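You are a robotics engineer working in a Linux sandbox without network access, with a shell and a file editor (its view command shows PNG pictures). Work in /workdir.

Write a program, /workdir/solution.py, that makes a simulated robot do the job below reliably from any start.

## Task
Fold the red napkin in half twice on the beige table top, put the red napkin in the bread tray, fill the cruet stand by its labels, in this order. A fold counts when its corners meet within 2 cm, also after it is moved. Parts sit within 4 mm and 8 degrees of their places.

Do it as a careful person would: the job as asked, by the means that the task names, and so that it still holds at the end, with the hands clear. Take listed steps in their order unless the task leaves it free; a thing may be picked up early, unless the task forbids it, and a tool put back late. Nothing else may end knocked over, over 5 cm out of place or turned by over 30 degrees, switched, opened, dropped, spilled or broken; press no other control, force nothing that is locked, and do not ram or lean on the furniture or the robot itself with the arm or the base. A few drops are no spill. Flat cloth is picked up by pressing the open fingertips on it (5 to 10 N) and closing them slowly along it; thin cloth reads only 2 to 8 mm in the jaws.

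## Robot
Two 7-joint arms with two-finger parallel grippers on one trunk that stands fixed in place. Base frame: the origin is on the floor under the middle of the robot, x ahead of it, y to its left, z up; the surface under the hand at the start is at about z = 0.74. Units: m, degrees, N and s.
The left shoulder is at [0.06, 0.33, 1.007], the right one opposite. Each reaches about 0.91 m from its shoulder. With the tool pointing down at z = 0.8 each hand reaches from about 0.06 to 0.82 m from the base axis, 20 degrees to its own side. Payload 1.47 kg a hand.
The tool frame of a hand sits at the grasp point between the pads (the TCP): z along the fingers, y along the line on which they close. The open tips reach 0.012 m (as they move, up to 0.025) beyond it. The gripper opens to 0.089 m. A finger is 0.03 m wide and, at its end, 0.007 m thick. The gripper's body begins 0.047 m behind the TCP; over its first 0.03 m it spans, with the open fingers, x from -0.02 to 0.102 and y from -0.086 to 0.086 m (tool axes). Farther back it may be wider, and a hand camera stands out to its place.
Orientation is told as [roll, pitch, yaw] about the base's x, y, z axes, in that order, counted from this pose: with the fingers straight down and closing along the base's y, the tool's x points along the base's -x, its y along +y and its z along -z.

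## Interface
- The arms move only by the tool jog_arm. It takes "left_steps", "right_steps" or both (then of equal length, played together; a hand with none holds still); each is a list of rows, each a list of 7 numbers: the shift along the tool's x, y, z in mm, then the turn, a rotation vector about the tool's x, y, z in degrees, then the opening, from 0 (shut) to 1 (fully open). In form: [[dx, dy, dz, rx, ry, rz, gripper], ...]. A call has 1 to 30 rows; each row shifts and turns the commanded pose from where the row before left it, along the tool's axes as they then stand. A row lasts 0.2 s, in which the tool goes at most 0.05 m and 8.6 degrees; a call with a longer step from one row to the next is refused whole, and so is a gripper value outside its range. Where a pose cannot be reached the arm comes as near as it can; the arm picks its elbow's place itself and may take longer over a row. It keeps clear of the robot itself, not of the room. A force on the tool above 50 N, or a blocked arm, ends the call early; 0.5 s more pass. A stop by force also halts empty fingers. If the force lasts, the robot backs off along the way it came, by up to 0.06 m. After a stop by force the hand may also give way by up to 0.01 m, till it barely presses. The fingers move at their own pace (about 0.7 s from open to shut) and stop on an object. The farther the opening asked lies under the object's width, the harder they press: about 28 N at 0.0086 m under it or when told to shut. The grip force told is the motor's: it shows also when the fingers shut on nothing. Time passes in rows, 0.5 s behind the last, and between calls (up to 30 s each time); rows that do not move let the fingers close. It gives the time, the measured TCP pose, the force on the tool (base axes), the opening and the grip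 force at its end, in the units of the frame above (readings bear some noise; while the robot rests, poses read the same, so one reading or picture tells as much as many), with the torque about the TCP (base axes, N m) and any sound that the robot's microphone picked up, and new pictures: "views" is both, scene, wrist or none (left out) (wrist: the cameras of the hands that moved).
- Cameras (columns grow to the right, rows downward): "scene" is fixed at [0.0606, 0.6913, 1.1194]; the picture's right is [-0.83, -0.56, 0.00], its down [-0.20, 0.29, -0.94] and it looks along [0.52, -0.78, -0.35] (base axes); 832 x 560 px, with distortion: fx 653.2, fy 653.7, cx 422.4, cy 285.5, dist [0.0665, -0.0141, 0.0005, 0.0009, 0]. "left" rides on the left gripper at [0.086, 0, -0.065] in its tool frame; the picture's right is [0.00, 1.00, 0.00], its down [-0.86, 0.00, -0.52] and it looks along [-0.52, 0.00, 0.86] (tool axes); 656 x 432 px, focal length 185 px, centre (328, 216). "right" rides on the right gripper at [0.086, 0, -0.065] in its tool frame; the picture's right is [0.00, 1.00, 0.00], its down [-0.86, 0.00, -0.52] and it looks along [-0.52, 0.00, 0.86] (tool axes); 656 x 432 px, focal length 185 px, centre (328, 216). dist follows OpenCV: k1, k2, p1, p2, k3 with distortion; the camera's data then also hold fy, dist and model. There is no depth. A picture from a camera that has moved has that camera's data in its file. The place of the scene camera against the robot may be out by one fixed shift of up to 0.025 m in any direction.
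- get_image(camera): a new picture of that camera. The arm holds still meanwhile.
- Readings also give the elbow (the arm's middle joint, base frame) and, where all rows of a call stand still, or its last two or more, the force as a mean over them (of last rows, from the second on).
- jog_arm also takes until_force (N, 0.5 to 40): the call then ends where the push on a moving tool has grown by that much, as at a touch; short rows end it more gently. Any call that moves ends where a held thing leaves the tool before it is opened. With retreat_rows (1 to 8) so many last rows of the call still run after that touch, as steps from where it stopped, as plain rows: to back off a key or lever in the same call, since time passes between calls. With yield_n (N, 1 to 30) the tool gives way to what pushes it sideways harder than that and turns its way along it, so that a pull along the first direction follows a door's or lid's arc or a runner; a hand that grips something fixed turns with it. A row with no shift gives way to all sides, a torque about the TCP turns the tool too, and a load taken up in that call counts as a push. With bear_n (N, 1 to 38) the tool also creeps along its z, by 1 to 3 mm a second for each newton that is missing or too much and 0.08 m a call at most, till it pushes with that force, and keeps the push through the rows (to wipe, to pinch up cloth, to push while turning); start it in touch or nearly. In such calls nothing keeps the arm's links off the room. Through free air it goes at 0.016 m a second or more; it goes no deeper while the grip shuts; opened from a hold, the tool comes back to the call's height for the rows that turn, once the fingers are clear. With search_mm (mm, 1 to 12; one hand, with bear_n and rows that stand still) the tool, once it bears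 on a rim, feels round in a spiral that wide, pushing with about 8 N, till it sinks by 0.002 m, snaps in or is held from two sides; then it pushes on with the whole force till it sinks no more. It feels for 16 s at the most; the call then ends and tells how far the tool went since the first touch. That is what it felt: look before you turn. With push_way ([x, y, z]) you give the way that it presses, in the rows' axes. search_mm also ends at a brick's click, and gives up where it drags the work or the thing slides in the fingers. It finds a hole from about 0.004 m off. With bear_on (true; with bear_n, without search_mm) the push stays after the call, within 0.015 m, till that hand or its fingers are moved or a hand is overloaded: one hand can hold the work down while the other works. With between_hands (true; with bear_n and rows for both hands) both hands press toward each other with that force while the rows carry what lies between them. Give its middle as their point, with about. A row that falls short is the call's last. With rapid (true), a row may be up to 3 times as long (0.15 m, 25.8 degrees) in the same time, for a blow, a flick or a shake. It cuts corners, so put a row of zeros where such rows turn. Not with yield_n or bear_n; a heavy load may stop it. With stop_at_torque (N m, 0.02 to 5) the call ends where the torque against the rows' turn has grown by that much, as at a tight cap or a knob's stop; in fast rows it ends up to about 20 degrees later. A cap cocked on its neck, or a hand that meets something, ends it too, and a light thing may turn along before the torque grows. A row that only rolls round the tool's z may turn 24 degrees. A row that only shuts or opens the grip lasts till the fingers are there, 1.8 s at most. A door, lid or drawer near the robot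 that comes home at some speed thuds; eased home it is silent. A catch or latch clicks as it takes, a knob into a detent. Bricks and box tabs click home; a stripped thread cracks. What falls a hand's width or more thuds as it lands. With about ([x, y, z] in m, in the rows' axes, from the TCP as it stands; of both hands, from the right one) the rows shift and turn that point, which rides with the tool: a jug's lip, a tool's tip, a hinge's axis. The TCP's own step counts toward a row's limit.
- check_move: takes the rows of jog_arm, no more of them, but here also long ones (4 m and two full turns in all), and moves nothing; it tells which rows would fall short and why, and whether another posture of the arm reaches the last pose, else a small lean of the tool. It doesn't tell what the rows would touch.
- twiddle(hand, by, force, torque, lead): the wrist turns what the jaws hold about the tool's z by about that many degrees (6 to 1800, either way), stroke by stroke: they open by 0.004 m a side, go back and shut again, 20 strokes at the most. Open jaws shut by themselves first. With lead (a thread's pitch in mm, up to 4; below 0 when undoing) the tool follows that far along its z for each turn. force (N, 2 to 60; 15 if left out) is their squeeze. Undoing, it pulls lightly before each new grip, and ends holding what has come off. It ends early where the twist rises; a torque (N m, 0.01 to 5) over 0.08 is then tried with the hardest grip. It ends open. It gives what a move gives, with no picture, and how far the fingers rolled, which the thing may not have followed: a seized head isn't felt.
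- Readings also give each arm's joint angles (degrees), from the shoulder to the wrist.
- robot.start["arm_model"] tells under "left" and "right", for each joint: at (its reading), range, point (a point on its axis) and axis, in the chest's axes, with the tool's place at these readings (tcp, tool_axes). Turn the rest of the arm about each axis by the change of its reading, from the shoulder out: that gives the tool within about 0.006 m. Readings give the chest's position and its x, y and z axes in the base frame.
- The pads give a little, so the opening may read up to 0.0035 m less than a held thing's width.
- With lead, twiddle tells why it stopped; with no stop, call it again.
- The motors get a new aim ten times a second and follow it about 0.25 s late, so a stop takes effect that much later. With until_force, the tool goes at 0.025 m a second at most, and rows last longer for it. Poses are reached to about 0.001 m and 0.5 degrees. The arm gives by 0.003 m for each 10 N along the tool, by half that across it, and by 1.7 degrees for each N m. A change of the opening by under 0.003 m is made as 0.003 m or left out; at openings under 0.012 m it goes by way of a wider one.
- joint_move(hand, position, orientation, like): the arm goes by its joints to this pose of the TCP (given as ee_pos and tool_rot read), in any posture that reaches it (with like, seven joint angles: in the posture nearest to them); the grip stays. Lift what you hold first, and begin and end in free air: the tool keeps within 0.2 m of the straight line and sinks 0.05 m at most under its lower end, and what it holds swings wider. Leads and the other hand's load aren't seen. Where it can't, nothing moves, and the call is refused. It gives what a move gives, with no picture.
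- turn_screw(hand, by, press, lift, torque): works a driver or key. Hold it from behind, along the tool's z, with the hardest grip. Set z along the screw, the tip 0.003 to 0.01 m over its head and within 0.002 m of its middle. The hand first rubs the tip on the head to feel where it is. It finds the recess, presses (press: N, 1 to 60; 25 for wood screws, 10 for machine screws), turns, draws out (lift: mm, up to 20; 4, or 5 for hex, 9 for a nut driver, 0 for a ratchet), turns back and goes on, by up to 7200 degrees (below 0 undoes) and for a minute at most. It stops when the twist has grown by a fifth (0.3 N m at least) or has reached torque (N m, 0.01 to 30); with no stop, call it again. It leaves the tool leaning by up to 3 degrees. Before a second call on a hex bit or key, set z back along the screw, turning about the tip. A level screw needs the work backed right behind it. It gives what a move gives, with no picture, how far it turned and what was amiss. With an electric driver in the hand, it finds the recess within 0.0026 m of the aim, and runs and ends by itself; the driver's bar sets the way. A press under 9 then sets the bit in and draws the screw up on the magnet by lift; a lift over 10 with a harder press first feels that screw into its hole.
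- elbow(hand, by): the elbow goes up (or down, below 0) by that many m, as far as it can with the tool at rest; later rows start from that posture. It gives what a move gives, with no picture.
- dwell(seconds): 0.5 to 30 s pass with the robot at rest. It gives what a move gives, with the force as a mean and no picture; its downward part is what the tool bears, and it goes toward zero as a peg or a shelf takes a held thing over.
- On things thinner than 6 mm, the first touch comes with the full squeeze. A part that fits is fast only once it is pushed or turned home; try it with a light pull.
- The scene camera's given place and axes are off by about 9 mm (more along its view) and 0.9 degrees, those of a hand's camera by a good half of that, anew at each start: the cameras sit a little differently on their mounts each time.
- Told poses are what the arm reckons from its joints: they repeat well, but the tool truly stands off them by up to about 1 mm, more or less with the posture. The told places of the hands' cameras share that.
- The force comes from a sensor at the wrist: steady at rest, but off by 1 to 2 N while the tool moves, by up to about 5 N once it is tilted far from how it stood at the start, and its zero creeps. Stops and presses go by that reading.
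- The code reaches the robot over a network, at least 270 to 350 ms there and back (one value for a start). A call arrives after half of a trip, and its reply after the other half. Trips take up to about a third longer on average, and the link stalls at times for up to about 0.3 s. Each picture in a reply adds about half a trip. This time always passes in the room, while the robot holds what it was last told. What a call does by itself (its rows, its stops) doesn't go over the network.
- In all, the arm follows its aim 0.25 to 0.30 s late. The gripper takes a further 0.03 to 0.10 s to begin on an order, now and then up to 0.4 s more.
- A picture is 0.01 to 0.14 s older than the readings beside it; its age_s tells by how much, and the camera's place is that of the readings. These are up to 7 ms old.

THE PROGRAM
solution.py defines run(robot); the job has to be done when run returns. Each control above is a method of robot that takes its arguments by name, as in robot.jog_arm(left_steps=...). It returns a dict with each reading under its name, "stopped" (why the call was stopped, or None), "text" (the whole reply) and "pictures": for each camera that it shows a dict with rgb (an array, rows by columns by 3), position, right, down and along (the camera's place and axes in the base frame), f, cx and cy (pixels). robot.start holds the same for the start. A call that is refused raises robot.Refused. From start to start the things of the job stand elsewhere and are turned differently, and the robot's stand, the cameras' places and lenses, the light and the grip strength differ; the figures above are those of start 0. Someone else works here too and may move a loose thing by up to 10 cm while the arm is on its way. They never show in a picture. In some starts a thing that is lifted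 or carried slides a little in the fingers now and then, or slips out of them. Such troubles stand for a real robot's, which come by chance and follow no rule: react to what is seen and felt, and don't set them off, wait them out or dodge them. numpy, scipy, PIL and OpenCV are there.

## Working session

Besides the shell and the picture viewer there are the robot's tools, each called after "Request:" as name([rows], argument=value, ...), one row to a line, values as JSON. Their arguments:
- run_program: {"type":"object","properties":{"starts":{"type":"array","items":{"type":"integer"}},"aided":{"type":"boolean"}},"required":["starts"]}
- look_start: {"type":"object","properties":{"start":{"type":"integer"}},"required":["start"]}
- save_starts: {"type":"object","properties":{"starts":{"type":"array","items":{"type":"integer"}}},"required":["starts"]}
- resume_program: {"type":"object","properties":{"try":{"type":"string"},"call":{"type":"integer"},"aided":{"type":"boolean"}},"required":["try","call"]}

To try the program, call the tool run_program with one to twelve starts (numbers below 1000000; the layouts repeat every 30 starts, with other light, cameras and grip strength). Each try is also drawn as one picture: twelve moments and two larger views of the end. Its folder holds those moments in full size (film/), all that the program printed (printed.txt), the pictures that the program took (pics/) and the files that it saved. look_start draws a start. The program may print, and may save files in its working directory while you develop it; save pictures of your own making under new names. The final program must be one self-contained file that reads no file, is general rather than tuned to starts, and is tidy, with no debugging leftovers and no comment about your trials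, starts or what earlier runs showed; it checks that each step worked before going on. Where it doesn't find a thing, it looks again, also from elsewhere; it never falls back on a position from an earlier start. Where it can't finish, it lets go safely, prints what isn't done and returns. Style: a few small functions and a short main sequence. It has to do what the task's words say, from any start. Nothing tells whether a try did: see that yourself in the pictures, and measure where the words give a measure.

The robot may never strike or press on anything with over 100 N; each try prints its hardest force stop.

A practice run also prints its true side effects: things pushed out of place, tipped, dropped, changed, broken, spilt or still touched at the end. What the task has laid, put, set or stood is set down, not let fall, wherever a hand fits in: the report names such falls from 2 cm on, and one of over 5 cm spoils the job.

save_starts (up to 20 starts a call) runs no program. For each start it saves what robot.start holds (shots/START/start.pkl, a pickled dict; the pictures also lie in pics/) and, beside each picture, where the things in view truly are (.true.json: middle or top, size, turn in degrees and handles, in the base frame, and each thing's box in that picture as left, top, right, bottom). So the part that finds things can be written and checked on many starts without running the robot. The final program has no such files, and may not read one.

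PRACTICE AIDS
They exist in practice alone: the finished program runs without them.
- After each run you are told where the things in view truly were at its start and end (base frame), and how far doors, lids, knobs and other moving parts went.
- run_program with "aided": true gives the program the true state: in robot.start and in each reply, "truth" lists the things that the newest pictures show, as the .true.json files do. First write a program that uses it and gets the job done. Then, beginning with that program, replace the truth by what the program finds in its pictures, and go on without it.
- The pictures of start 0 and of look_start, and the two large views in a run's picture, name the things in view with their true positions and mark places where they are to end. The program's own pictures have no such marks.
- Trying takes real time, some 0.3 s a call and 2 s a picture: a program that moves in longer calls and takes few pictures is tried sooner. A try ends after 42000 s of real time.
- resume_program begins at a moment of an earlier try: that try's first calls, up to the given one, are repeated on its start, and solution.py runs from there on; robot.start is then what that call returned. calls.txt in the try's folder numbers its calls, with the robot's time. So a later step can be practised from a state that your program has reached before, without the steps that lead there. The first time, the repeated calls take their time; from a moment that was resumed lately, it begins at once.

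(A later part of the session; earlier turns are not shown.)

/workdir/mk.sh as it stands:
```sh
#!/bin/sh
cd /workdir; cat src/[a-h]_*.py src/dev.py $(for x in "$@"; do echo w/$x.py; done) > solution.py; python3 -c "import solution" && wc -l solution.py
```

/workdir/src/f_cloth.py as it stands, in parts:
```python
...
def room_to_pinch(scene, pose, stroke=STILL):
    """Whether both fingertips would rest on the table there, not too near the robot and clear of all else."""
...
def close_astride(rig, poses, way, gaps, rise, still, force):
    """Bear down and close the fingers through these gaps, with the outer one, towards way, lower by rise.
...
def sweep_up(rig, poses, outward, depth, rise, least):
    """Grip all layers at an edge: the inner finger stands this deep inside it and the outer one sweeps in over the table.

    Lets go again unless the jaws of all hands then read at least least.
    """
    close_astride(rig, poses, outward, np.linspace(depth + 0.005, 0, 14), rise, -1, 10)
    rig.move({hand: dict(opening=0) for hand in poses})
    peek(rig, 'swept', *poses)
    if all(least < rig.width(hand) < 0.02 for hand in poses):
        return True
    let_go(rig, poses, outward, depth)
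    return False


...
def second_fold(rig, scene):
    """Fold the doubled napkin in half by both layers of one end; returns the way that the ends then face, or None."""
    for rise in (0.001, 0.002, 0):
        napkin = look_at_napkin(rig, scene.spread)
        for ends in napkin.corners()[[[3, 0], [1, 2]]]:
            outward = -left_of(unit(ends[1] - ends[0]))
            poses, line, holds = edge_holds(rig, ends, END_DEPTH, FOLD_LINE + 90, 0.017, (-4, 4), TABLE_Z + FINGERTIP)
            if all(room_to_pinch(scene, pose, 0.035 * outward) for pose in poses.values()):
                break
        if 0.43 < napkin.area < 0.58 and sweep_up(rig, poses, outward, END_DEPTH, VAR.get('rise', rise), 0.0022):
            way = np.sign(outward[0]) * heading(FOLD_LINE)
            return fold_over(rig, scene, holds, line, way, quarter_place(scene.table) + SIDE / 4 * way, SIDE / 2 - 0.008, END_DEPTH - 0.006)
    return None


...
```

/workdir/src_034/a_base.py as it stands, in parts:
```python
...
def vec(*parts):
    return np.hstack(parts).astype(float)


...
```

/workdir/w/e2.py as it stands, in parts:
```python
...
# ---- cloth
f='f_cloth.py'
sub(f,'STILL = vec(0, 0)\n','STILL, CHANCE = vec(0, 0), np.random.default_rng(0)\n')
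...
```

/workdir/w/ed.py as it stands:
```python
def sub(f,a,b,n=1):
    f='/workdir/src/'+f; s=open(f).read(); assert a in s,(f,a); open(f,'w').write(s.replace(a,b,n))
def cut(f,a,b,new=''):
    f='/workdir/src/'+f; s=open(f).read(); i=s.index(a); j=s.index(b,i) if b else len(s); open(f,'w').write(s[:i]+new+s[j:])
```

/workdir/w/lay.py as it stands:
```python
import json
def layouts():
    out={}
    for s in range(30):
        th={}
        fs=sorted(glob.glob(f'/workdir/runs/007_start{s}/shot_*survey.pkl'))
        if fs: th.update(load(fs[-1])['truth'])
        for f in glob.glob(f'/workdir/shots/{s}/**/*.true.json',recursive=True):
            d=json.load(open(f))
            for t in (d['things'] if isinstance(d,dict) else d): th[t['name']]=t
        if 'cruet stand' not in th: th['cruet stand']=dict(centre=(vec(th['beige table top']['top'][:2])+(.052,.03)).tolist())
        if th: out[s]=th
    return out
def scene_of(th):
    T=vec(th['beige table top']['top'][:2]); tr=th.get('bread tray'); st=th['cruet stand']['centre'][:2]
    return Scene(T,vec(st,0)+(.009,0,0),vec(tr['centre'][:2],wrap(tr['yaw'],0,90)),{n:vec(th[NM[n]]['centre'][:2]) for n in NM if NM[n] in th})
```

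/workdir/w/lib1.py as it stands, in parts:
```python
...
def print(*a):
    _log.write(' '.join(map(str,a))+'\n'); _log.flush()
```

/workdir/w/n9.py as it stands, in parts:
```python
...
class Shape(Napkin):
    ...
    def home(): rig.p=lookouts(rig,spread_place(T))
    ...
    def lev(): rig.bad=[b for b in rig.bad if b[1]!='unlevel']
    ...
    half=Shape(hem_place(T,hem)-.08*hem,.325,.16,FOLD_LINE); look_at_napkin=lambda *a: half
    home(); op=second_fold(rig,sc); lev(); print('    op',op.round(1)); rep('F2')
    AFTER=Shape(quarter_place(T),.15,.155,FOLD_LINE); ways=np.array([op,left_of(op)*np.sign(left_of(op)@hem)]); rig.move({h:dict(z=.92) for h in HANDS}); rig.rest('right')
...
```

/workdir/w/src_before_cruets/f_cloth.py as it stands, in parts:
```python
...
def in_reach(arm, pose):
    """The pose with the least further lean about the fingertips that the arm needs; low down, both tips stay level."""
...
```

```bash
cd /workdir; head -c 700 w/n6.py; echo; python3 - <<'E'
s=open('w/n9.py').read()
s=s.replace("home(); op=second_fold(rig,sc); lev();","home(); op=second_fold(rig,sc); lev(); [print(b) for b in rig.bad];")
open('w/n9b.py','w').write(s)
E
python3 w/n9b.py '[2]' | cut -c1-200
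```

```text
# dry run of startup routes, parking and filling
exec(open('w/dv.py').read()); exec(open('w/lay.py').read())
import sys
L=layouts()
def mk(th):
    sc=Scene.__new__(Scene); sc.table=vec(th['beige table top']['top'][:2]); tr=th['bread tray']
    sc.stand=vec(th['cruet stand']['centre'][:2],0)+(.009,0,0); sc.tray=vec(tr['centre'][:2],wrap(tr['yaw'],0,90)); sc.rings=dict(zip(CRUETS,range(5)))
    sc.cruets={n:vec(th[NM[n]]['centre'][:2],TABLE_Z) for n in NM}
    c,s,t=cv2.minAreaRect(np.float32(th['red napkin']['corners'])[:,:2].copy()); sc.cloth=[box(vec(c,TABLE_Z),vec(s,.12)/2,t*UP)]; return sc
class R: pass
def survey(rig): return rig.sc
def move_cruet(rig,sc,plan,spot=None):
    tg=sc.slot(
2 [0.61 0.05] [-0.21 -0.14] R
('l', [-0.33, 0.17, 0.81, 115.0, 2.57, -3.21], 'q', [175.0, 30.0, 138.0], 'e5 c174 164')
('l', [-0.33, 0.17, 0.77, 115.0, 2.57, -3.21], 'q', [175.0, 16.0, 137.0], 'e16 c178 158')
('l', [-0.33, 0.17, 0.77, 115.0, 2.57, -3.21], 'q', [175.0, 16.0, 137.0], 'e16 c178 158')
('l', [-0.33, 0.17, 0.77, 115.0, 2.57, -3.21], 'q', [175.0, 16.0, 137.0], 'e16 c178 158')
('l', [-0.33, 0.17, 0.77, 115.0, 2.6, -3.2], 'q', [175.0, 16.0, 137.0], 'e15 c177 159')
('l', [-0.33, 0.17, 0.77, 115.0, 2.63, -3.18], 'q', [175.0, 16.0, 136.0], 'e13 c176 159')
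('l', [-0.33, 0.17, 0.77, 115.0, 2.67, -3.17], 'q', [175.0, 16.0, 136.0], 'e12 c175 159')
('l', [-0.33, 0.17, 0.77, 115.0, 2.71, -3.15], 'q', [175.0, 17.0, 136.0], 'e11 c175 160')
('l', [-0.32, 0.17, 0.77, 115.0, 2.75, -3.13], 'q', [175.0, 17.0, 136.0], 'e10 c174 160')
('l', [-0.32, 0.17, 0.77, 115.0, 2.8, -3.11], 'q', [175.0, 17.0, 136.0], 'e9 c173 160')
('l', [-0.32, 0.17, 0.77, 115.0, 2.85, -3.09], 'q', [175.0, 17.0, 136.0], 'e8 c172 161')
('l', [-0.32, 0.17, 0.77, 115.0, 2.9, -3.06], 'q', [175.0, 17.0, 136.0], 'e7 c172 161')
('l', [-0.32, 0.17, 0.77, 115.0, 2.96, -3.03], 'q', [175.0, 17.0, 136.0], 'e6 c171 162')
('l', [-0.32, 0.17, 0.77, 115.0, 3.02, -3.0], 'q', [175.0, 16.0, 136.0], 'e5 c170 162')
('l', [-0.32, 0.17, 0.77, 115.0, 3.1, -2.97], 'q', [175.0, 16.0, 136.0], 'e5 c170 163')
('l', [-0.31, 0.17, 0.77, 115.0, 5.15, -2.01], 'q', [175.0, 14.0, 139.0], 'e4 c166 165')
('l', [-0.31, 0.18, 0.77, 115.0, 5.78, -1.72], 'q', [175.0, 14.0, 141.0], 'e7 c167 165')
('l', [-0.31, 0.18, 0.77, 115.0, 6.41, -1.42], 'q', [175.0, 13.0, 143.0], 'e10 c168 165')
('l', [-0.31, 0.18, 0.77, 115.0, 7.76, -0.79], 'q', [175.0, 12.0, 148.0], 'e16 c170 165')
('l', [-0.31, 0.18, 0.77, 115.0, 9.11, -0.17], 'q', [175.0, 11.0, 153.0], 'e21 c172 166')
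('l', [-0.31, 0.18, 0.77, 115.0, 9.11, -0.17], 'q', [175.0, 11.0, 153.0], 'e21 c172 166')
('l', [-0.31, 0.18, 0.77, 115.0, 9.11, -0.17], 'q', [175.0, 11.0, 153.0], 'e21 c172 166')
('l', [-0.31, 0.18, 0.77, 115.0, 9.11, -0.17], 'q', [175.0, 11.0, 153.0], 'e21 c172 166')
('l', [-0.31, 0.18, 0.77, 115.0, 9.11, -0.17], 'q', [175.0, 11.0, 153.0], 'e21 c172 166')
    op [-0.9 -0.4]
   F2 24 l [-0.33, 0.17, 0.81, 115.0, 2.57, -3.21] q [175.0, 30.0, 138.0] e5 c174 164 ... l [-0.31, 0.18, 0.77, 115.0, 9.11, -0.17] q [175.0, 11.0, 153.0] e21 c172 166
```

```bash
cd /workdir; python3 - <<'E'
exec(open('w/ed.py').read())
sub('f_cloth.py','room_to_pinch(scene, pose, 0.035 * outward)','room_to_pinch(scene, pose, 0.05 * outward)')
E
./mk.sh mid x9; time python3 w/n9.py '[2,23,18,3,4,15,14,16]' | cut -c1-220
```

```text
1786 solution.py
2 [0.61 0.05] [-0.21 -0.14] R
    op [0.9 0.4]
   F2 35 r [-0.02, 0.17, 0.85, -65.0, -5.95, 10.47] q [30.0, 77.0, 105.0] e29 c89 63 ... r [-0.04, 0.16, 0.77, -65.0, -12.49, 7.42] q [35.0, 76.0, 103.0] e34 c90 32
23 [0.61 0.  ] [-0.22 -0.18] R
    op [-0.9 -0.4]
18 [ 0.61 -0.05] [-0.2  -0.19] L
    op [-0.9 -0.4]
3 [ 0.66 -0.05] [-0.2  -0.21] L
    op [-0.9 -0.4]
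   nudgeT 10 l [-0.14, -0.16, 0.77, 86.0, -7.29, 0.51] q [29.0, 81.0, 133.0] e7 c176 -29 ... l [-0.13, -0.16, 0.82, 86.0, -10.89, 0.76] q [31.0, 86.0, 132.0] e27 c187 17
4 [0.66 0.  ] [-0.24 -0.2 ] L
    op [-0.9 -0.4]
15 [0.66 0.05] [-0.23 -0.2 ] L
    op [-0.9 -0.4]
14 [0.56 0.  ] [-0.18 -0.21] R
    op [0.9 0.4]
16 [0.56 0.  ] [-0.23 -0.18] R
    op [0.9 0.4]
real	0m37.585s
user	0m36.924s
sys	0m0.193s
```

```bash
cd /workdir; python3 - <<'E'
exec(open('w/ed.py').read())
sub('f_cloth.py','room_to_pinch(scene, pose, 0.05 * outward)','room_to_pinch(scene, pose, 0.035 * outward)')
sub('f_cloth.py','''    close_astride(rig, poses, outward, np.linspace(depth + 0.005, 0, 14), rise, -1, 10)
''','''    start = vec(0.7 * depth * outward, 0, 0, 0, 0)
    poses = {hand: rig.arms[hand].in_reach(pose + start) - start for hand, pose in poses.items()}
    close_astride(rig, poses, outward, np.linspace(depth + 0.005, 0, 14), rise, -1, 10)
''')
E
./mk.sh mid x9; time python3 w/n9.py '[2,23,18,11,5,14,16]' | cut -c1-220
```

```text
1788 solution.py
2 [0.61 0.05] [-0.21 -0.14] R
    op [-0.9 -0.4]
23 [0.61 0.  ] [-0.22 -0.18] R
    op [-0.9 -0.4]
18 [ 0.61 -0.05] [-0.2  -0.19] L
    op [-0.9 -0.4]
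11 [ 0.61 -0.05] [-0.17 -0.2 ] L
    op [-0.9 -0.4]
   in 3 l [-0.18, -0.25, 0.77, -10.0, 0.0, 0.0] q [31.0, 74.0, 50.0] e9 c84 -26 ... l [-0.18, -0.25, 0.84, -10.0, 0.0, 0.0] q [35.0, 79.0, 50.0] e16 c90 44
   nudgeT 8 l [-0.09, -0.15, 0.77, 80.0, -8.96, 1.58] q [19.0, 87.0, 127.0] e5 c174 -29 ... l [-0.08, -0.17, 0.84, 80.0, -2.81, -2.12] q [28.0, 82.0, 128.0] e6 c166 24
   no room to nudge in tray
5 [ 0.71 -0.05] [-0.19 -0.15] L
    op [-0.9 -0.4]
   nudgeT 8 l [-0.12, -0.09, 0.77, 93.0, -9.99, -0.52] q [30.0, 83.0, 131.0] e9 c205 -28 ... l [-0.09, -0.13, 0.9, 93.0, 5.92, -5.38] q [26.0, 78.0, 135.0] e5 c221 61
14 [0.56 0.  ] [-0.18 -0.21] R
    op [0.9 0.4]
16 [0.56 0.  ] [-0.23 -0.18] R
    op [0.9 0.4]
real	0m36.213s
user	0m35.521s
sys	0m0.178s
```

Request:
run_program(starts=[750,752,754,761,762,764,765,772,773,751,759,763], aided=true)

```text
start 750: the program ran to its end; ended at 1925 s after 809 calls; force stops 0; side effects: none; picture: runs/035_start750/film.png
truly, at the start (base frame, m): red napkin middle [0.484, 0.128, 0.76], its own corners [[0.366, 0.164, 0.757], [0.454, 0.118, 0.741], [0.6, 0.097, 0.741], [0.422, 0.185, 0.765]], 20% lying open; beige table top top [0.66, -0.05, 0.74], turned -90.0 degrees; set basket top [0.433, -0.25, 0.744], turned -89.0 degrees; salt cellar middle [0.845, -0.327, 0.771], turned -75.0 degrees; pepper pot middle [0.484, -0.07, 0.771], turned -162.0 degrees; oil cruet middle [0.678, -0.252, 0.787], turned 99.0 degrees; vinegar cruet middle [0.734, -0.206, 0.787], turned 173.0 degrees; herb shaker middle [0.726, 0.165, 0.771], turned -127.0 degrees; bread tray middle [0.433, -0.25, 0.757], turned -89.0 degrees; cruet stand middle [0.712, -0.02, 0.752], turned -90.0 degrees
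truly, at the end (base frame, m): red napkin middle [0.442, -0.265, 0.75], its own corners [[0.518, -0.218, 0.746], [0.511, -0.178, 0.754], [0.521, -0.176, 0.745], [0.512, -0.191, 0.757]], 24% lying open; beige table top top [0.66, -0.05, 0.74], turned -90.0 degrees; set basket top [0.433, -0.25, 0.744], turned -89.0 degrees; salt cellar middle [0.845, -0.327, 0.771], turned -75.0 degrees; pepper pot middle [0.625, -0.169, 0.771], turned -163.0 degrees; oil cruet middle [0.678, -0.252, 0.787], turned 99.0 degrees; vinegar cruet middle [0.734, -0.206, 0.787], turned 173.0 degrees; herb shaker middle [0.726, 0.165, 0.771], turned -127.0 degrees; bread tray middle [0.433, -0.25, 0.757], turned -89.0 degrees; cruet stand middle [0.712, -0.02, 0.752], turned -90.0 degrees; cruet set leaflet middle [0.899, -0.048, 0.873], turned -94.0 degrees
truly, parts that move: dough mixer speed dial turns from 0 (shut) to 120 (open) degrees: 0 at the start, 0 to 0 on the way, 0 at the end; dough mixer guard turns from 0 (shut) to 80 (open) degrees: 0 at the start, 0 to 0 on the way, 0 at the end; drinks fridge door turns from 0 (shut) to 112 (open) degrees: 0 at the start, 0 to 0 on the way, 0 at the end

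start 752: the program ran to its end; ended at 1813 s after 807 calls; force stops 0; side effects: none; picture: runs/035_start752/film.png
truly, at the start (base frame, m): red napkin middle [0.492, 0.121, 0.761], its own corners [[0.439, 0.245, 0.741], [0.483, 0.132, 0.742], [0.54, 0.003, 0.741], [0.455, 0.18, 0.783]], 23% lying open; beige table top top [0.61, 0.05, 0.74], turned -90.0 degrees; set basket top [0.396, -0.092, 0.744], turned -92.0 degrees; salt cellar middle [0.608, -0.255, 0.771], turned -102.0 degrees; pepper pot middle [0.609, -0.092, 0.771], turned -144.0 degrees; oil cruet middle [0.678, -0.17, 0.787], turned 132.0 degrees; vinegar cruet middle [0.733, -0.106, 0.787], turned -111.0 degrees; herb shaker middle [0.697, 0.284, 0.771], turned 16.0 degrees; bread tray middle [0.396, -0.092, 0.757], turned -92.0 degrees; cruet stand middle [0.662, 0.08, 0.752], turned -90.0 degrees; drinks fridge door middle [0.38, -0.637, 0.956], turned to 0.0 degrees (shut 0.0, open 112.0)
truly, at the end (base frame, m): red napkin middle [0.392, -0.08, 0.748], its own corners [[0.466, 0.011, 0.752], [0.469, 0.013, 0.747], [0.467, -0.014, 0.756], [0.454, -0.004, 0.751]], 26% lying open; beige table top top [0.61, 0.05, 0.74], turned -90.0 degrees; set basket top [0.394, -0.099, 0.744], turned -90.0 degrees; salt cellar middle [0.608, -0.255, 0.771], turned -102.0 degrees; pepper pot middle [0.609, -0.092, 0.771], turned -144.0 degrees; oil cruet middle [0.678, -0.17, 0.787], turned 132.0 degrees; vinegar cruet middle [0.733, -0.106, 0.787], turned -111.0 degrees; herb shaker middle [0.697, 0.284, 0.771], turned 16.0 degrees; bread tray middle [0.394, -0.099, 0.757], turned -90.0 degrees; cruet stand middle [0.663, 0.079, 0.752], turned -90.0 degrees; cruet set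 leaflet middle [0.869, 0.05, 0.873], turned -90.0 degrees
truly, parts that move: drinks fridge door turns from 0 (shut) to 112 (open) degrees: 0 at the start, 0 to 0 on the way, 0 at the end; dough mixer speed dial turns from 0 (shut) to 120 (open) degrees: 0 at the start, 0 to 0 on the way, 0 at the end; dough mixer guard turns from 0 (shut) to 80 (open) degrees: 0 at the start, 0 to 0 on the way, 0 at the end

start 754: the program ran to its end; ended at 2090 s after 902 calls; force stops 0; side effects: none; picture: runs/035_start754/film.png
truly, at the start (base frame, m): red napkin middle [0.54, 0.117, 0.76], its own corners [[0.482, 0.213, 0.741], [0.521, 0.121, 0.742], [0.597, 0.065, 0.741], [0.531, 0.183, 0.772]], 20% lying open; beige table top top [0.66, 0.0, 0.74], turned -90.0 degrees; set basket top [0.418, -0.205, 0.744], turned -88.0 degrees; salt cellar middle [0.676, -0.221, 0.771], turned 168.0 degrees; pepper pot middle [0.788, -0.119, 0.771], turned 105.0 degrees; oil cruet middle [0.673, -0.284, 0.787], turned -171.0 degrees; vinegar cruet middle [0.64, -0.142, 0.787], turned 119.0 degrees; herb shaker middle [0.62, 0.285, 0.771], turned -38.0 degrees; drinks fridge door middle [0.43, -0.687, 0.956], turned to 0.0 degrees (shut 0.0, open 112.0); drink can middle [0.62, -0.598, 0.852], turned -92.0 degrees; drink can middle [0.619, -0.689, 0.852], turned -90.0 degrees; drink can middle [0.618, -0.51, 0.852], turned -91.0 degrees; drink can middle [0.699, -0.6, 0.852], turned -92.0 degrees; drink can middle [0.7, -0.691, 0.852], turned -92.0 degrees; drink can middle [0.698, -0.509, 0.852], turned -90.0 degrees; bread tray middle [0.418, -0.205, 0.757], turned -88.0 degrees
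truly, at the end (base frame, m): red napkin middle [0.416, -0.217, 0.752], its own corners [[0.353, -0.16, 0.755], [0.341, -0.169, 0.749], [0.331, -0.136, 0.752], [0.332, -0.154, 0.761]], 23% lying open; beige table top top [0.66, 0.0, 0.74], turned -90.0 degrees; set basket top [0.418, -0.205, 0.744], turned -88.0 degrees; salt cellar middle [0.676, -0.221, 0.771], turned 168.0 degrees; pepper pot middle [0.788, -0.119, 0.771], turned 105.0 degrees; oil cruet middle [0.673, -0.284, 0.787], turned -171.0 degrees; vinegar cruet middle [0.64, -0.142, 0.787], turned 119.0 degrees; herb shaker middle [0.723, 0.28, 0.771], turned -37.0 degrees; bread tray middle [0.418, -0.205, 0.757], turned -88.0 degrees
truly, parts that move: drinks fridge door turns from 0 (shut) to 112 (open) degrees: 0 at the start, 0 to 0 on the way, 0 at the end; dough mixer speed dial turns from 0 (shut) to 120 (open) degrees: 0 at the start, 0 to 0 on the way, 0 at the end; dough mixer guard turns from 0 (shut) to 80 (open) degrees: 0 at the start, 0 to 0 on the way, 0 at the end

start 761: the program ran to its end; ended at 2126 s after 927 calls; force stops 5, the hardest at 66 N; side effects: none; picture: runs/035_start761/film.png
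truly, at the start (base frame, m): red napkin middle [0.425, 0.067, 0.757], its own corners [[0.343, 0.159, 0.741], [0.401, 0.073, 0.74], [0.515, 0.021, 0.741], [0.408, 0.085, 0.783]], 22% lying open; beige table top top [0.61, -0.05, 0.74], turned -90.0 degrees; set basket top [0.442, -0.247, 0.744], turned -100.0 degrees; salt cellar middle [0.667, -0.357, 0.771], turned 146.0 degrees; pepper pot middle [0.711, -0.293, 0.771], turned -166.0 degrees; oil cruet middle [0.63, -0.258, 0.787], turned 99.0 degrees; vinegar cruet middle [0.645, -0.204, 0.787], turned 86.0 degrees; herb shaker middle [0.567, 0.05, 0.771], turned 76.0 degrees; bread tray middle [0.442, -0.247, 0.757], turned -100.0 degrees; cruet stand middle [0.662, -0.02, 0.752], turned -90.0 degrees; cruet set leaflet middle [0.869, -0.05, 0.873], turned -90.0 degrees
truly, at the end (base frame, m): red napkin middle [0.447, -0.234, 0.75], its own corners [[0.4, -0.138, 0.751], [0.387, -0.153, 0.745], [0.381, -0.153, 0.77], [0.395, -0.176, 0.748]], 24% lying open; beige table top top [0.61, -0.05, 0.74], turned -90.0 degrees; set basket top [0.442, -0.247, 0.744], turned -100.0 degrees; salt cellar middle [0.667, -0.357, 0.771], turned 146.0 degrees; pepper pot middle [0.711, -0.293, 0.771], turned -166.0 degrees; oil cruet middle [0.63, -0.258, 0.787], turned 99.0 degrees; vinegar cruet middle [0.645, -0.204, 0.787], turned 86.0 degrees; herb shaker middle [0.673, 0.174, 0.771], turned 73.0 degrees; bread tray middle [0.442, -0.247, 0.757], turned -100.0 degrees; cruet stand middle [0.662, -0.021, 0.752], turned -90.0 degrees
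truly, parts that move: dough mixer speed dial turns from 0 (shut) to 120 (open) degrees: 0 at the start, 0 to 0 on the way, 0 at the end; dough mixer guard turns from 0 (shut) to 80 (open) degrees: 0 at the start, 0 to 0 on the way, 0 at the end

start 762: the program ran to its end; ended at 616 s after 292 calls; force stops 0; side effects: none; picture: runs/035_start762/film.png
truly, at the start (base frame, m): red napkin middle [0.596, 0.12, 0.759], its own corners [[0.526, 0.22, 0.742], [0.575, 0.131, 0.741], [0.663, 0.012, 0.776], [0.552, 0.167, 0.786]], 22% lying open; beige table top top [0.71, -0.05, 0.74], turned -90.0 degrees; set basket top [0.51, -0.272, 0.744], turned -91.0 degrees; salt cellar middle [0.684, -0.088, 0.771], turned 104.0 degrees; pepper pot middle [0.678, 0.017, 0.771], turned -102.0 degrees; oil cruet middle [0.737, -0.222, 0.787], turned 126.0 degrees; vinegar cruet middle [0.674, -0.197, 0.787], turned -124.0 degrees; herb shaker middle [0.764, 0.171, 0.771], turned 54.0 degrees; bread tray middle [0.51, -0.272, 0.757], turned -91.0 degrees
truly, at the end (base frame, m): red napkin middle [0.518, -0.274, 0.75], its own corners [[0.607, -0.195, 0.746], [0.593, -0.193, 0.747], [0.602, -0.211, 0.751], [0.602, -0.217, 0.76]], 24% lying open; beige table top top [0.71, -0.05, 0.74], turned -90.0 degrees; set basket top [0.51, -0.272, 0.744], turned -91.0 degrees; salt cellar middle [0.695, -0.287, 0.771], turned 102.0 degrees; pepper pot middle [0.773, 0.255, 0.771], turned -97.0 degrees; oil cruet middle [0.737, -0.222, 0.787], turned 126.0 degrees; vinegar cruet middle [0.674, -0.197, 0.787], turned -124.0 degrees; herb shaker middle [0.773, 0.174, 0.771], turned 54.0 degrees; cruet stand middle [0.762, -0.02, 0.752], turned -90.0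 degrees; bread tray middle [0.51, -0.272, 0.757], turned -91.0 degrees
truly, parts that move: dough mixer speed dial turns from 0 (shut) to 120 (open) degrees: 0 at the start, 0 to 0 on the way, 0 at the end; dough mixer guard turns from 0 (shut) to 80 (open) degrees: 0 at the start, 0 to 0 on the way, 0 at the end; drinks fridge door turns from 0 (shut) to 112 (open) degrees: 0 at the start, 0 to 0 on the way, 0 at the end

start 764: the program ran to its end; ended at 2155 s after 888 calls; force stops 0; side effects: none; picture: runs/035_start764/film.png
truly, at the start (base frame, m): red napkin middle [0.393, 0.077, 0.758], its own corners [[0.304, 0.144, 0.751], [0.37, 0.093, 0.741], [0.492, 0.019, 0.741], [0.353, 0.138, 0.785]], 24% lying open; beige table top top [0.56, 0.0, 0.74], turned -90.0 degrees; set basket top [0.377, -0.209, 0.744], turned -96.0 degrees; salt cellar middle [0.659, -0.314, 0.771], turned 84.0 degrees; pepper pot middle [0.497, -0.04, 0.771], turned 136.0 degrees; oil cruet middle [0.579, -0.142, 0.787], turned 70.0 degrees; vinegar cruet middle [0.653, -0.18, 0.787], turned 63.0 degrees; herb shaker middle [0.575, 0.253, 0.771], turned -165.0 degrees; bread tray middle [0.377, -0.209, 0.757], turned -96.0 degrees; cruet stand middle [0.612, 0.03, 0.752], turned -90.0 degrees
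truly, at the end (base frame, m): red napkin middle [0.395, -0.079, 0.756], its own corners [[0.478, -0.019, 0.741], [0.469, -0.021, 0.752], [0.474, -0.01, 0.745], [0.473, -0.012, 0.744]], 21% lying open; beige table top top [0.56, 0.0, 0.74], turned -90.0 degrees; set basket top [0.377, -0.209, 0.744], turned -96.0 degrees; salt cellar middle [0.659, -0.314, 0.771], turned 84.0 degrees; pepper pot middle [0.567, -0.223, 0.771], turned 129.0 degrees; oil cruet middle [0.579, -0.142, 0.787], turned 70.0 degrees; vinegar cruet middle [0.653, -0.18, 0.787], turned 63.0 degrees; herb shaker middle [0.627, 0.257, 0.771], turned -162.0 degrees; bread tray middle [0.377, -0.209, 0.757], turned -96.0 degrees; cruet stand middle [0.612, 0.03, 0.752], turned -90.0 degrees; cruet set leaflet middle [0.803, 0.001, 0.873], turned -86.0 degrees
truly, parts that move: dough mixer speed dial turns from 0 (shut) to 120 (open) degrees: 0 at the start, 0 to 0 on the way, 0 at the end; dough mixer guard turns from 0 (shut) to 80 (open) degrees: 0 at the start, 0 to 0 on the way, 0 at the end; drinks fridge door turns from 0 (shut) to 112 (open) degrees: 0 at the start, 0 to 0 on the way, 0 at the end

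start 765: the program ran to its end; ended at 1745 s after 713 calls; force stops 0; side effects: none; picture: runs/035_start765/film.png
truly, at the start (base frame, m): red napkin middle [0.494, 0.176, 0.758], its own corners [[0.4, 0.266, 0.759], [0.472, 0.192, 0.741], [0.584, 0.123, 0.741], [0.462, 0.236, 0.772]], 22% lying open; beige table top top [0.66, 0.05, 0.74], turned -90.0 degrees; set basket top [0.427, -0.15, 0.744], turned -93.0 degrees; salt cellar middle [0.653, -0.237, 0.771], turned -123.0 degrees; pepper pot middle [0.619, -0.002, 0.771], turned 119.0 degrees; oil cruet middle [0.724, -0.211, 0.787], turned -72.0 degrees; vinegar cruet middle [0.668, -0.09, 0.787], turned 39.0 degrees; herb shaker middle [0.733, 0.26, 0.771], turned 95.0 degrees; bread tray middle [0.427, -0.15, 0.757], turned -93.0 degrees; cruet stand middle [0.712, 0.08, 0.752], turned -90.0 degrees
truly, at the end (base frame, m): red napkin middle [0.43, -0.127, 0.748], its own corners [[0.356, -0.036, 0.745], [0.358, -0.034, 0.745], [0.362, -0.044, 0.749], [0.368, -0.075, 0.755]], 26% lying open; beige table top top [0.66, 0.05, 0.74], turned -90.0 degrees; set basket top [0.427, -0.15, 0.744], turned -93.0 degrees; salt cellar middle [0.653, -0.237, 0.771], turned -123.0 degrees; pepper pot middle [0.607, -0.047, 0.771], turned 115.0 degrees; oil cruet middle [0.724, -0.211, 0.787], turned -72.0 degrees; vinegar cruet middle [0.668, -0.09, 0.787], turned 39.0 degrees; herb shaker middle [0.733, 0.26, 0.771], turned 95.0 degrees; bread tray middle [0.427, -0.15, 0.757], turned -93.0 degrees
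truly, parts that move: dough mixer speed dial turns from 0 (shut) to 120 (open) degrees: 0 at the start, 0 to 0 on the way, 0 at the end; dough mixer guard turns from 0 (shut) to 80 (open) degrees: 0 at the start, 0 to 0 on the way, 0 at the end; drinks fridge door turns from 0 (shut) to 112 (open) degrees: 0 at the start, 0 to 0 on the way, 0 at the end; dough mixer hook turns from 0 (shut) to 180 (open) degrees: 0 at the start, 0 to 0 on the way, 0 at the end

start 772: the program ran to its end; ended at 553 s after 246 calls; force stops 0; side effects: set napkin is still touched; picture: runs/035_start772/film.png
truly, at the start (base frame, m): red napkin middle [0.588, 0.274, 0.758], its own corners [[0.492, 0.372, 0.741], [0.566, 0.281, 0.741], [0.71, 0.228, 0.741], [0.573, 0.349, 0.769]], 23% lying open; beige table top top [0.71, 0.1, 0.74], turned -90.0 degrees; set basket top [0.466, -0.026, 0.744], turned -90.0 degrees; salt cellar middle [0.715, -0.153, 0.771], turned 103.0 degrees; pepper pot middle [0.644, 0.084, 0.771], turned 11.0 degrees; oil cruet middle [0.641, -0.101, 0.787], turned -133.0 degrees; vinegar cruet middle [0.67, -0.024, 0.787], turned 44.0 degrees; herb shaker middle [0.684, 0.36, 0.771], turned 111.0 degrees; drinks fridge door middle [0.48, -0.587, 0.956], turned to 0.0 degrees (shut 0.0, open 112.0); drink can middle [0.669, -0.589, 0.852], turned -90.0 degrees; drink can middle [0.67, -0.498, 0.852], turned -92.0 degrees; drink can middle [0.668, -0.41, 0.852], turned -91.0 degrees; drink can middle [0.75, -0.591, 0.852], turned -92.0 degrees; bread tray middle [0.466, -0.026, 0.757], turned -90.0 degrees; drink can middle [0.749, -0.499, 0.852], turned -92.0 degrees
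truly, at the end (base frame, m): red napkin middle [0.459, 0.283, 0.774], its own corners [[0.486, 0.238, 0.755], [0.54, 0.259, 0.74], [0.588, 0.329, 0.741], [0.453, 0.255, 0.759]], 21% lying open; beige table top top [0.71, 0.1, 0.74], turned -90.0 degrees; set basket top [0.47, -0.043, 0.744], turned -89.0 degrees; oil cruet middle [0.641, -0.101, 0.787], turned -133.0 degrees; herb shaker middle [0.775, 0.367, 0.771], turned 111.0 degrees; bread tray middle [0.47, -0.043, 0.757], turned -89.0 degrees; cruet stand middle [0.762, 0.13, 0.752], turned -90.0 degrees; cruet set leaflet middle [0.927, 0.164, 0.873], turned -94.0 degrees; dough mixer guard middle [0.6, 0.604, 0.583], turned to 0.0 degrees (shut 0.0, open 80.0)
truly, parts that move: drinks fridge door turns from 0 (shut) to 112 (open) degrees: 0 at the start, 0 to 0 on the way, 0 at the end; dough mixer speed dial turns from 0 (shut) to 120 (open) degrees: 0 at the start, 0 to 0 on the way, 0 at the end; dough mixer guard turns from 0 (shut) to 80 (open) degrees: 0 at the start, 0 to 0 on the way, 0 at the end

start 773: the program ran to its end; ended at 2015 s after 867 calls; force stops 0; side effects: none; picture: runs/035_start773/film.png
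truly, at the start (base frame, m): red napkin middle [0.487, 0.107, 0.759], its own corners [[0.403, 0.202, 0.749], [0.47, 0.114, 0.741], [0.575, 0.026, 0.741], [0.432, 0.12, 0.773]], 20% lying open; beige table top top [0.61, 0.0, 0.74], turned -90.0 degrees; set basket top [0.385, -0.184, 0.744], turned -90.0 degrees; salt cellar middle [0.611, -0.196, 0.771], turned -23.0 degrees; pepper pot middle [0.607, -0.281, 0.771], turned -108.0 degrees; oil cruet middle [0.692, -0.156, 0.787], turned 88.0 degrees; vinegar cruet middle [0.549, -0.012, 0.787], turned 83.0 degrees; herb shaker middle [0.689, 0.223, 0.771], turned -105.0 degrees; bread tray middle [0.385, -0.184, 0.757], turned -90.0 degrees
truly, at the end (base frame, m): red napkin middle [0.398, -0.183, 0.75], its own corners [[0.319, -0.094, 0.745], [0.355, -0.089, 0.747], [0.337, -0.097, 0.748], [0.332, -0.097, 0.748]], 25% lying open; beige table top top [0.61, 0.0, 0.74], turned -90.0 degrees; set basket top [0.386, -0.184, 0.744], turned -90.0 degrees; salt cellar middle [0.611, -0.196, 0.771], turned -23.0 degrees; pepper pot middle [0.607, -0.281, 0.771], turned -108.0 degrees; oil cruet middle [0.692, -0.156, 0.787], turned 88.0 degrees; vinegar cruet middle [0.672, -0.239, 0.787], turned 85.0 degrees; herb shaker middle [0.689, 0.223, 0.771], turned -105.0 degrees; bread tray middle [0.386, -0.184, 0.757], turned -90.0 degrees
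truly, parts that move: dough mixer speed dial turns from 0 (shut) to 120 (open) degrees: 0 at the start, 0 to 0 on the way, 0 at the end; dough mixer guard turns from 0 (shut) to 80 (open) degrees: 0 at the start, 0 to 0 on the way, 0 at the end

start 751: the program ran to its end; ended at 2129 s after 905 calls; force stops 0; side effects: none; picture: runs/035_start751/film.png
truly, at the start (base frame, m): red napkin middle [0.507, 0.167, 0.759], its own corners [[0.457, 0.264, 0.741], [0.476, 0.171, 0.741], [0.603, 0.084, 0.741], [0.451, 0.238, 0.762]], 22% lying open; beige table top top [0.66, 0.0, 0.74], turned -90.0 degrees; set basket top [0.439, -0.19, 0.744], turned -84.0 degrees; salt cellar middle [0.614, 0.001, 0.771], turned -131.0 degrees; pepper pot middle [0.605, -0.167, 0.771], turned 161.0 degrees; oil cruet middle [0.733, -0.163, 0.787], turned 67.0 degrees; vinegar cruet middle [0.625, -0.089, 0.787], turned 116.0 degrees; herb shaker middle [0.751, 0.2, 0.771], turned -86.0 degrees; bread tray middle [0.439, -0.19, 0.757], turned -84.0 degrees; cruet stand middle [0.712, 0.03, 0.752], turned -90.0 degrees
truly, at the end (base frame, m): red napkin middle [0.491, 0.172, 0.742], its own corners [[0.654, 0.348, 0.741], [0.334, 0.318, 0.759], [0.326, -0.001, 0.743], [0.659, 0.015, 0.747]], 96% lying open; beige table top top [0.66, 0.0, 0.74], turned -90.0 degrees; set basket top [0.439, -0.19, 0.744], turned -84.0 degrees; salt cellar middle [0.624, -0.098, 0.771], turned -139.0 degrees; pepper pot middle [0.605, -0.167, 0.771], turned 161.0 degrees; oil cruet middle [0.733, -0.163, 0.787], turned 67.0 degrees; vinegar cruet middle [0.664, -0.218, 0.787], turned 118.0 degrees; herb shaker middle [0.751, 0.2, 0.771], turned -86.0 degrees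; cruet stand middle [0.712, 0.024, 0.752], turned -89.0 degrees; bread tray middle [0.439, -0.19, 0.757], turned -84.0 degrees
truly, parts that move: dough mixer speed dial turns from 0 (shut) to 120 (open) degrees: 0 at the start, 0 to 0 on the way, 0 at the end; dough mixer guard turns from 0 (shut) to 80 (open) degrees: 0 at the start, 0 to 0 on the way, 0 at the end; dough mixer hook turns from 0 (shut) to 180 (open) degrees: 0 at the start, 0 to 0 on the way, 0 at the end

start 759: the program ran to its end; ended at 2101 s after 896 calls; force stops 0; side effects: none; picture: runs/035_start759/film.png
truly, at the start (base frame, m): red napkin middle [0.481, 0.068, 0.76], its own corners [[0.401, 0.16, 0.753], [0.453, 0.075, 0.741], [0.574, -0.003, 0.743], [0.442, 0.101, 0.789]], 21% lying open; beige table top top [0.66, 0.0, 0.74], turned -90.0 degrees; set basket top [0.436, -0.203, 0.744], turned -87.0 degrees; salt cellar middle [0.684, -0.165, 0.771], turned 43.0 degrees; pepper pot middle [0.742, -0.275, 0.771], turned 165.0 degrees; oil cruet middle [0.642, -0.258, 0.787], turned 5.0 degrees; vinegar cruet middle [0.538, -0.034, 0.787], turned 97.0 degrees; herb shaker middle [0.62, 0.191, 0.771], turned -53.0 degrees; drinks fridge door middle [0.43, -0.687, 0.956], turned to 0.0 degrees (shut 0.0, open 112.0); drink can middle [0.62, -0.598, 0.852], turned -92.0 degrees; drink can middle [0.619, -0.689, 0.852], turned -90.0 degrees; drink can middle [0.618, -0.51, 0.852], turned -91.0 degrees; drink can middle [0.699, -0.6, 0.852], turned -92.0 degrees; drink can middle [0.7, -0.691, 0.852], turned -92.0 degrees; cruet stand middle [0.712, 0.03, 0.752], turned -90.0 degrees; drink can middle [0.698, -0.509, 0.852], turned -90.0 degrees
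truly, at the end (base frame, m): red napkin middle [0.448, 0.192, 0.745], its own corners [[0.395, 0.027, 0.741], [0.466, 0.284, 0.747], [0.507, 0.381, 0.707], [0.606, 0.095, 0.757]], 60% lying open; beige table top top [0.66, 0.0, 0.74], turned -90.0 degrees; set basket top [0.436, -0.203, 0.744], turned -87.0 degrees; salt cellar middle [0.684, -0.165, 0.771], turned 43.0 degrees; pepper pot middle [0.742, -0.275, 0.771], turned 165.0 degrees; oil cruet middle [0.642, -0.258, 0.787], turned 5.0 degrees; vinegar cruet middle [0.604, -0.16, 0.787], turned 98.0 degrees; herb shaker middle [0.723, 0.22, 0.771], turned -49.0 degrees; cruet stand middle [0.712, 0.031, 0.752], turned -90.0 degrees; bread tray middle [0.436, -0.203, 0.757], turned -87.0 degrees
truly, parts that move: drinks fridge door turns from 0 (shut) to 112 (open) degrees: 0 at the start, 0 to 0 on the way, 0 at the end; dough mixer speed dial turns from 0 (shut) to 120 (open) degrees: 0 at the start, 0 to 0 on the way, 0 at the end; dough mixer guard turns from 0 (shut) to 80 (open) degrees: 0 at the start, 0 to 0 on the way, 0 at the end; dough mixer hook turns from 0 (shut) to 180 (open) degrees: 0 at the start, 0 to 0 on the way, 0 at the end

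start 763: the program ran to its end; ended at 2000 s after 859 calls; force stops 0; side effects: none; picture: runs/035_start763/film.png
truly, at the start (base frame, m): red napkin middle [0.446, 0.169, 0.759], its own corners [[0.352, 0.255, 0.749], [0.43, 0.173, 0.741], [0.53, 0.142, 0.741], [0.408, 0.207, 0.782]], 22% lying open; beige table top top [0.56, 0.0, 0.74], turned -90.0 degrees; set basket top [0.417, -0.212, 0.744], turned -89.0 degrees; salt cellar middle [0.507, -0.036, 0.771], turned 113.0 degrees; pepper pot middle [0.663, -0.13, 0.771], turned -96.0 degrees; oil cruet middle [0.604, -0.282, 0.787], turned -145.0 degrees; vinegar cruet middle [0.602, -0.163, 0.787], turned -114.0 degrees; herb shaker middle [0.531, 0.279, 0.771], turned 79.0 degrees; bread tray middle [0.417, -0.212, 0.757], turned -89.0 degrees; cruet stand middle [0.612, 0.03, 0.752], turned -90.0 degrees; cruet set leaflet middle [0.807, -0.042, 0.873], turned -90.0 degrees
truly, at the end (base frame, m): red napkin middle [0.419, -0.198, 0.748], its own corners [[0.493, -0.114, 0.745], [0.504, -0.134, 0.752], [0.507, -0.127, 0.745], [0.492, -0.114, 0.746]], 25% lying open; beige table top top [0.56, 0.0, 0.74], turned -90.0 degrees; set basket top [0.417, -0.212, 0.744], turned -89.0 degrees; salt cellar middle [0.243, -0.098, 0.771], turned 115.0 degrees; pepper pot middle [0.663, -0.13, 0.771], turned -96.0 degrees; oil cruet middle [0.604, -0.282, 0.787], turned -145.0 degrees; vinegar cruet middle [0.602, -0.163, 0.787], turned -114.0 degrees; herb shaker middle [0.622, 0.282, 0.771], turned 80.0 degrees; bread tray middle [0.417, -0.212, 0.757], turned -89.0 degrees; cruet stand middle [0.613, 0.03, 0.752], turned -90.0 degrees; cruet set leaflet middle [0.807, -0.042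, 0.873], turned -90.0 degrees
truly, parts that move: dough mixer speed dial turns from 0 (shut) to 120 (open) degrees: 0 at the start, 0 to 0 on the way, 0 at the end; dough mixer guard turns from 0 (shut) to 80 (open) degrees: 0 at the start, 0 to 0 on the way, 0 at the end; drinks fridge door turns from 0 (shut) to 112 (open) degrees: 0 at the start, 0 to 0 on the way, 0 at the end; dough mixer hook turns from 0 (shut) to 180 (open) degrees: 0 at the start, 0 to 0 on the way, 0 at the end
```

```bash
cd /workdir; for d in runs/035_*; do echo "== $d $(grep -o 'wall [0-9]*' $d/log.txt | tail -1)"; grep -E '^(F1|F2 (drape|mid)|TRAY|Traceback|Failed|.*Failed:)' $d/log.txt | sed 's/drape/d/; s/ t .*//' | tr '\n' ';' | cut -c1-600; echo; done
```

```text
== runs/035_start750 wall 
F1 d 14 27;F1 d 16 14;F2 d 13 41;TRAY d 22 41;F1 d 11 20;F2 d 13 40;TRAY d 16 42;Traceback (most recent call last):;<run_path>.Failed: wall cap;

== runs/035_start751 wall 
F1 mid 22 35;F1 mid 10 18;F1 mid 3 15;F2 mid 4 35;TRAY mid 24 20;F1 mid 27 10;F1 mid 21 18;F1 mid 22 18;Traceback (most recent call last):;<run_path>.Failed: wall cap;

== runs/035_start752 wall 
F1 d 21 5;F2 d 30 38;TRAY d 14 28;F1 d 27 23;F2 d 11 42;TRAY d 18 19;F1 d 7 19;F2 d 5 41;TRAY d 25 31;F1 d 21 15;F1 d 4 5;F2 d 9 24;TRAY d 32 29;Traceback (most recent call last):;<run_path>.Failed: wall cap;

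== runs/035_start754 wall 
F1 d 11 12;F2 d 21 25;TRAY d 13 18;F1 d 8 20;F2 d 2 31;TRAY d 9 5;F1 d 9 24;F2 d 14 47;TRAY d 9 24;F1 d 8 23;F2 d 26 44;TRAY d 15 35;Traceback (most recent call last):;<run_path>.Failed: wall cap;

== runs/035_start759 wall 
F1 mid 7 15;F2 mid 6 36;TRAY mid 7 11;F1 mid 13 19;F1 mid 54 37;F1 mid 49 23;F1 mid 15 27;Traceback (most recent call last):;<run_path>.Failed: wall cap;

== runs/035_start761 wall 
F1 d 9 21;F1 d 10 6;F2 d 26 190;F1 d 3 8;F1 d 10 22;F2 d 26 25;TRAY d 11 12;F1 d 10 7;F1 d 6 6;F2 d 31 43;TRAY d 42 38;Traceback (most recent call last):;<run_path>.Failed: wall cap;

== runs/035_start762 wall 1280
F1 d 10 8;F1 d 8 24;F2 d 24 24;TRAY d 22 29;Traceback (most recent call last):;<run_path>.Failed: the napkin is not in sight;

== runs/035_start763 wall 
F1 mid 13 13;F2 mid 7 32;TRAY mid 8 14;F1 mid 10 16;F1 mid 5 33;F1 mid 26 23;F1 mid 15 10;F2 mid 6 20;TRAY mid 23 24;Traceback (most recent call last):;<run_path>.Failed: wall cap;

== runs/035_start764 wall 
F1 d 6 8;F2 d 27 25;TRAY d 16 19;F1 d 14 25;F2 d 13 38;TRAY d 15 22;F1 d 10 14;F2 d 31 32;TRAY d 20 19;F1 d 10 25;F2 d 25 30;TRAY d 320 14;Traceback (most recent call last):;<run_path>.Failed: wall cap;

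== runs/035_start765 wall 
F1 d 13 38;F1 d 14 12;F2 d 53 52;TRAY d 38 40;F1 d 18 22;F2 d 5 32;TRAY d 6 22;F1 d 13 25;F2 d 21 28;TRAY d 28 43;Traceback (most recent call last):;<run_path>.Failed: wall cap;

== runs/035_start772 wall 1328
F1 d 20 21;F1 d 8 8;Traceback (most recent call last):;<run_path>.Failed: the napkin is not in sight;

== runs/035_start773 wall 
F1 d 6 8;F2 d 31 38;TRAY d 13 37;F1 d 10 12;F2 d 15 26;TRAY d 13 24;F1 d 21 20;F1 d 4 7;F2 d 32 33;TRAY d 18 30;F1 d 19 12;F2 d 27 28;TRAY d 11 36;Traceback (most recent call last):;<run_path>.Failed: wall cap;
```

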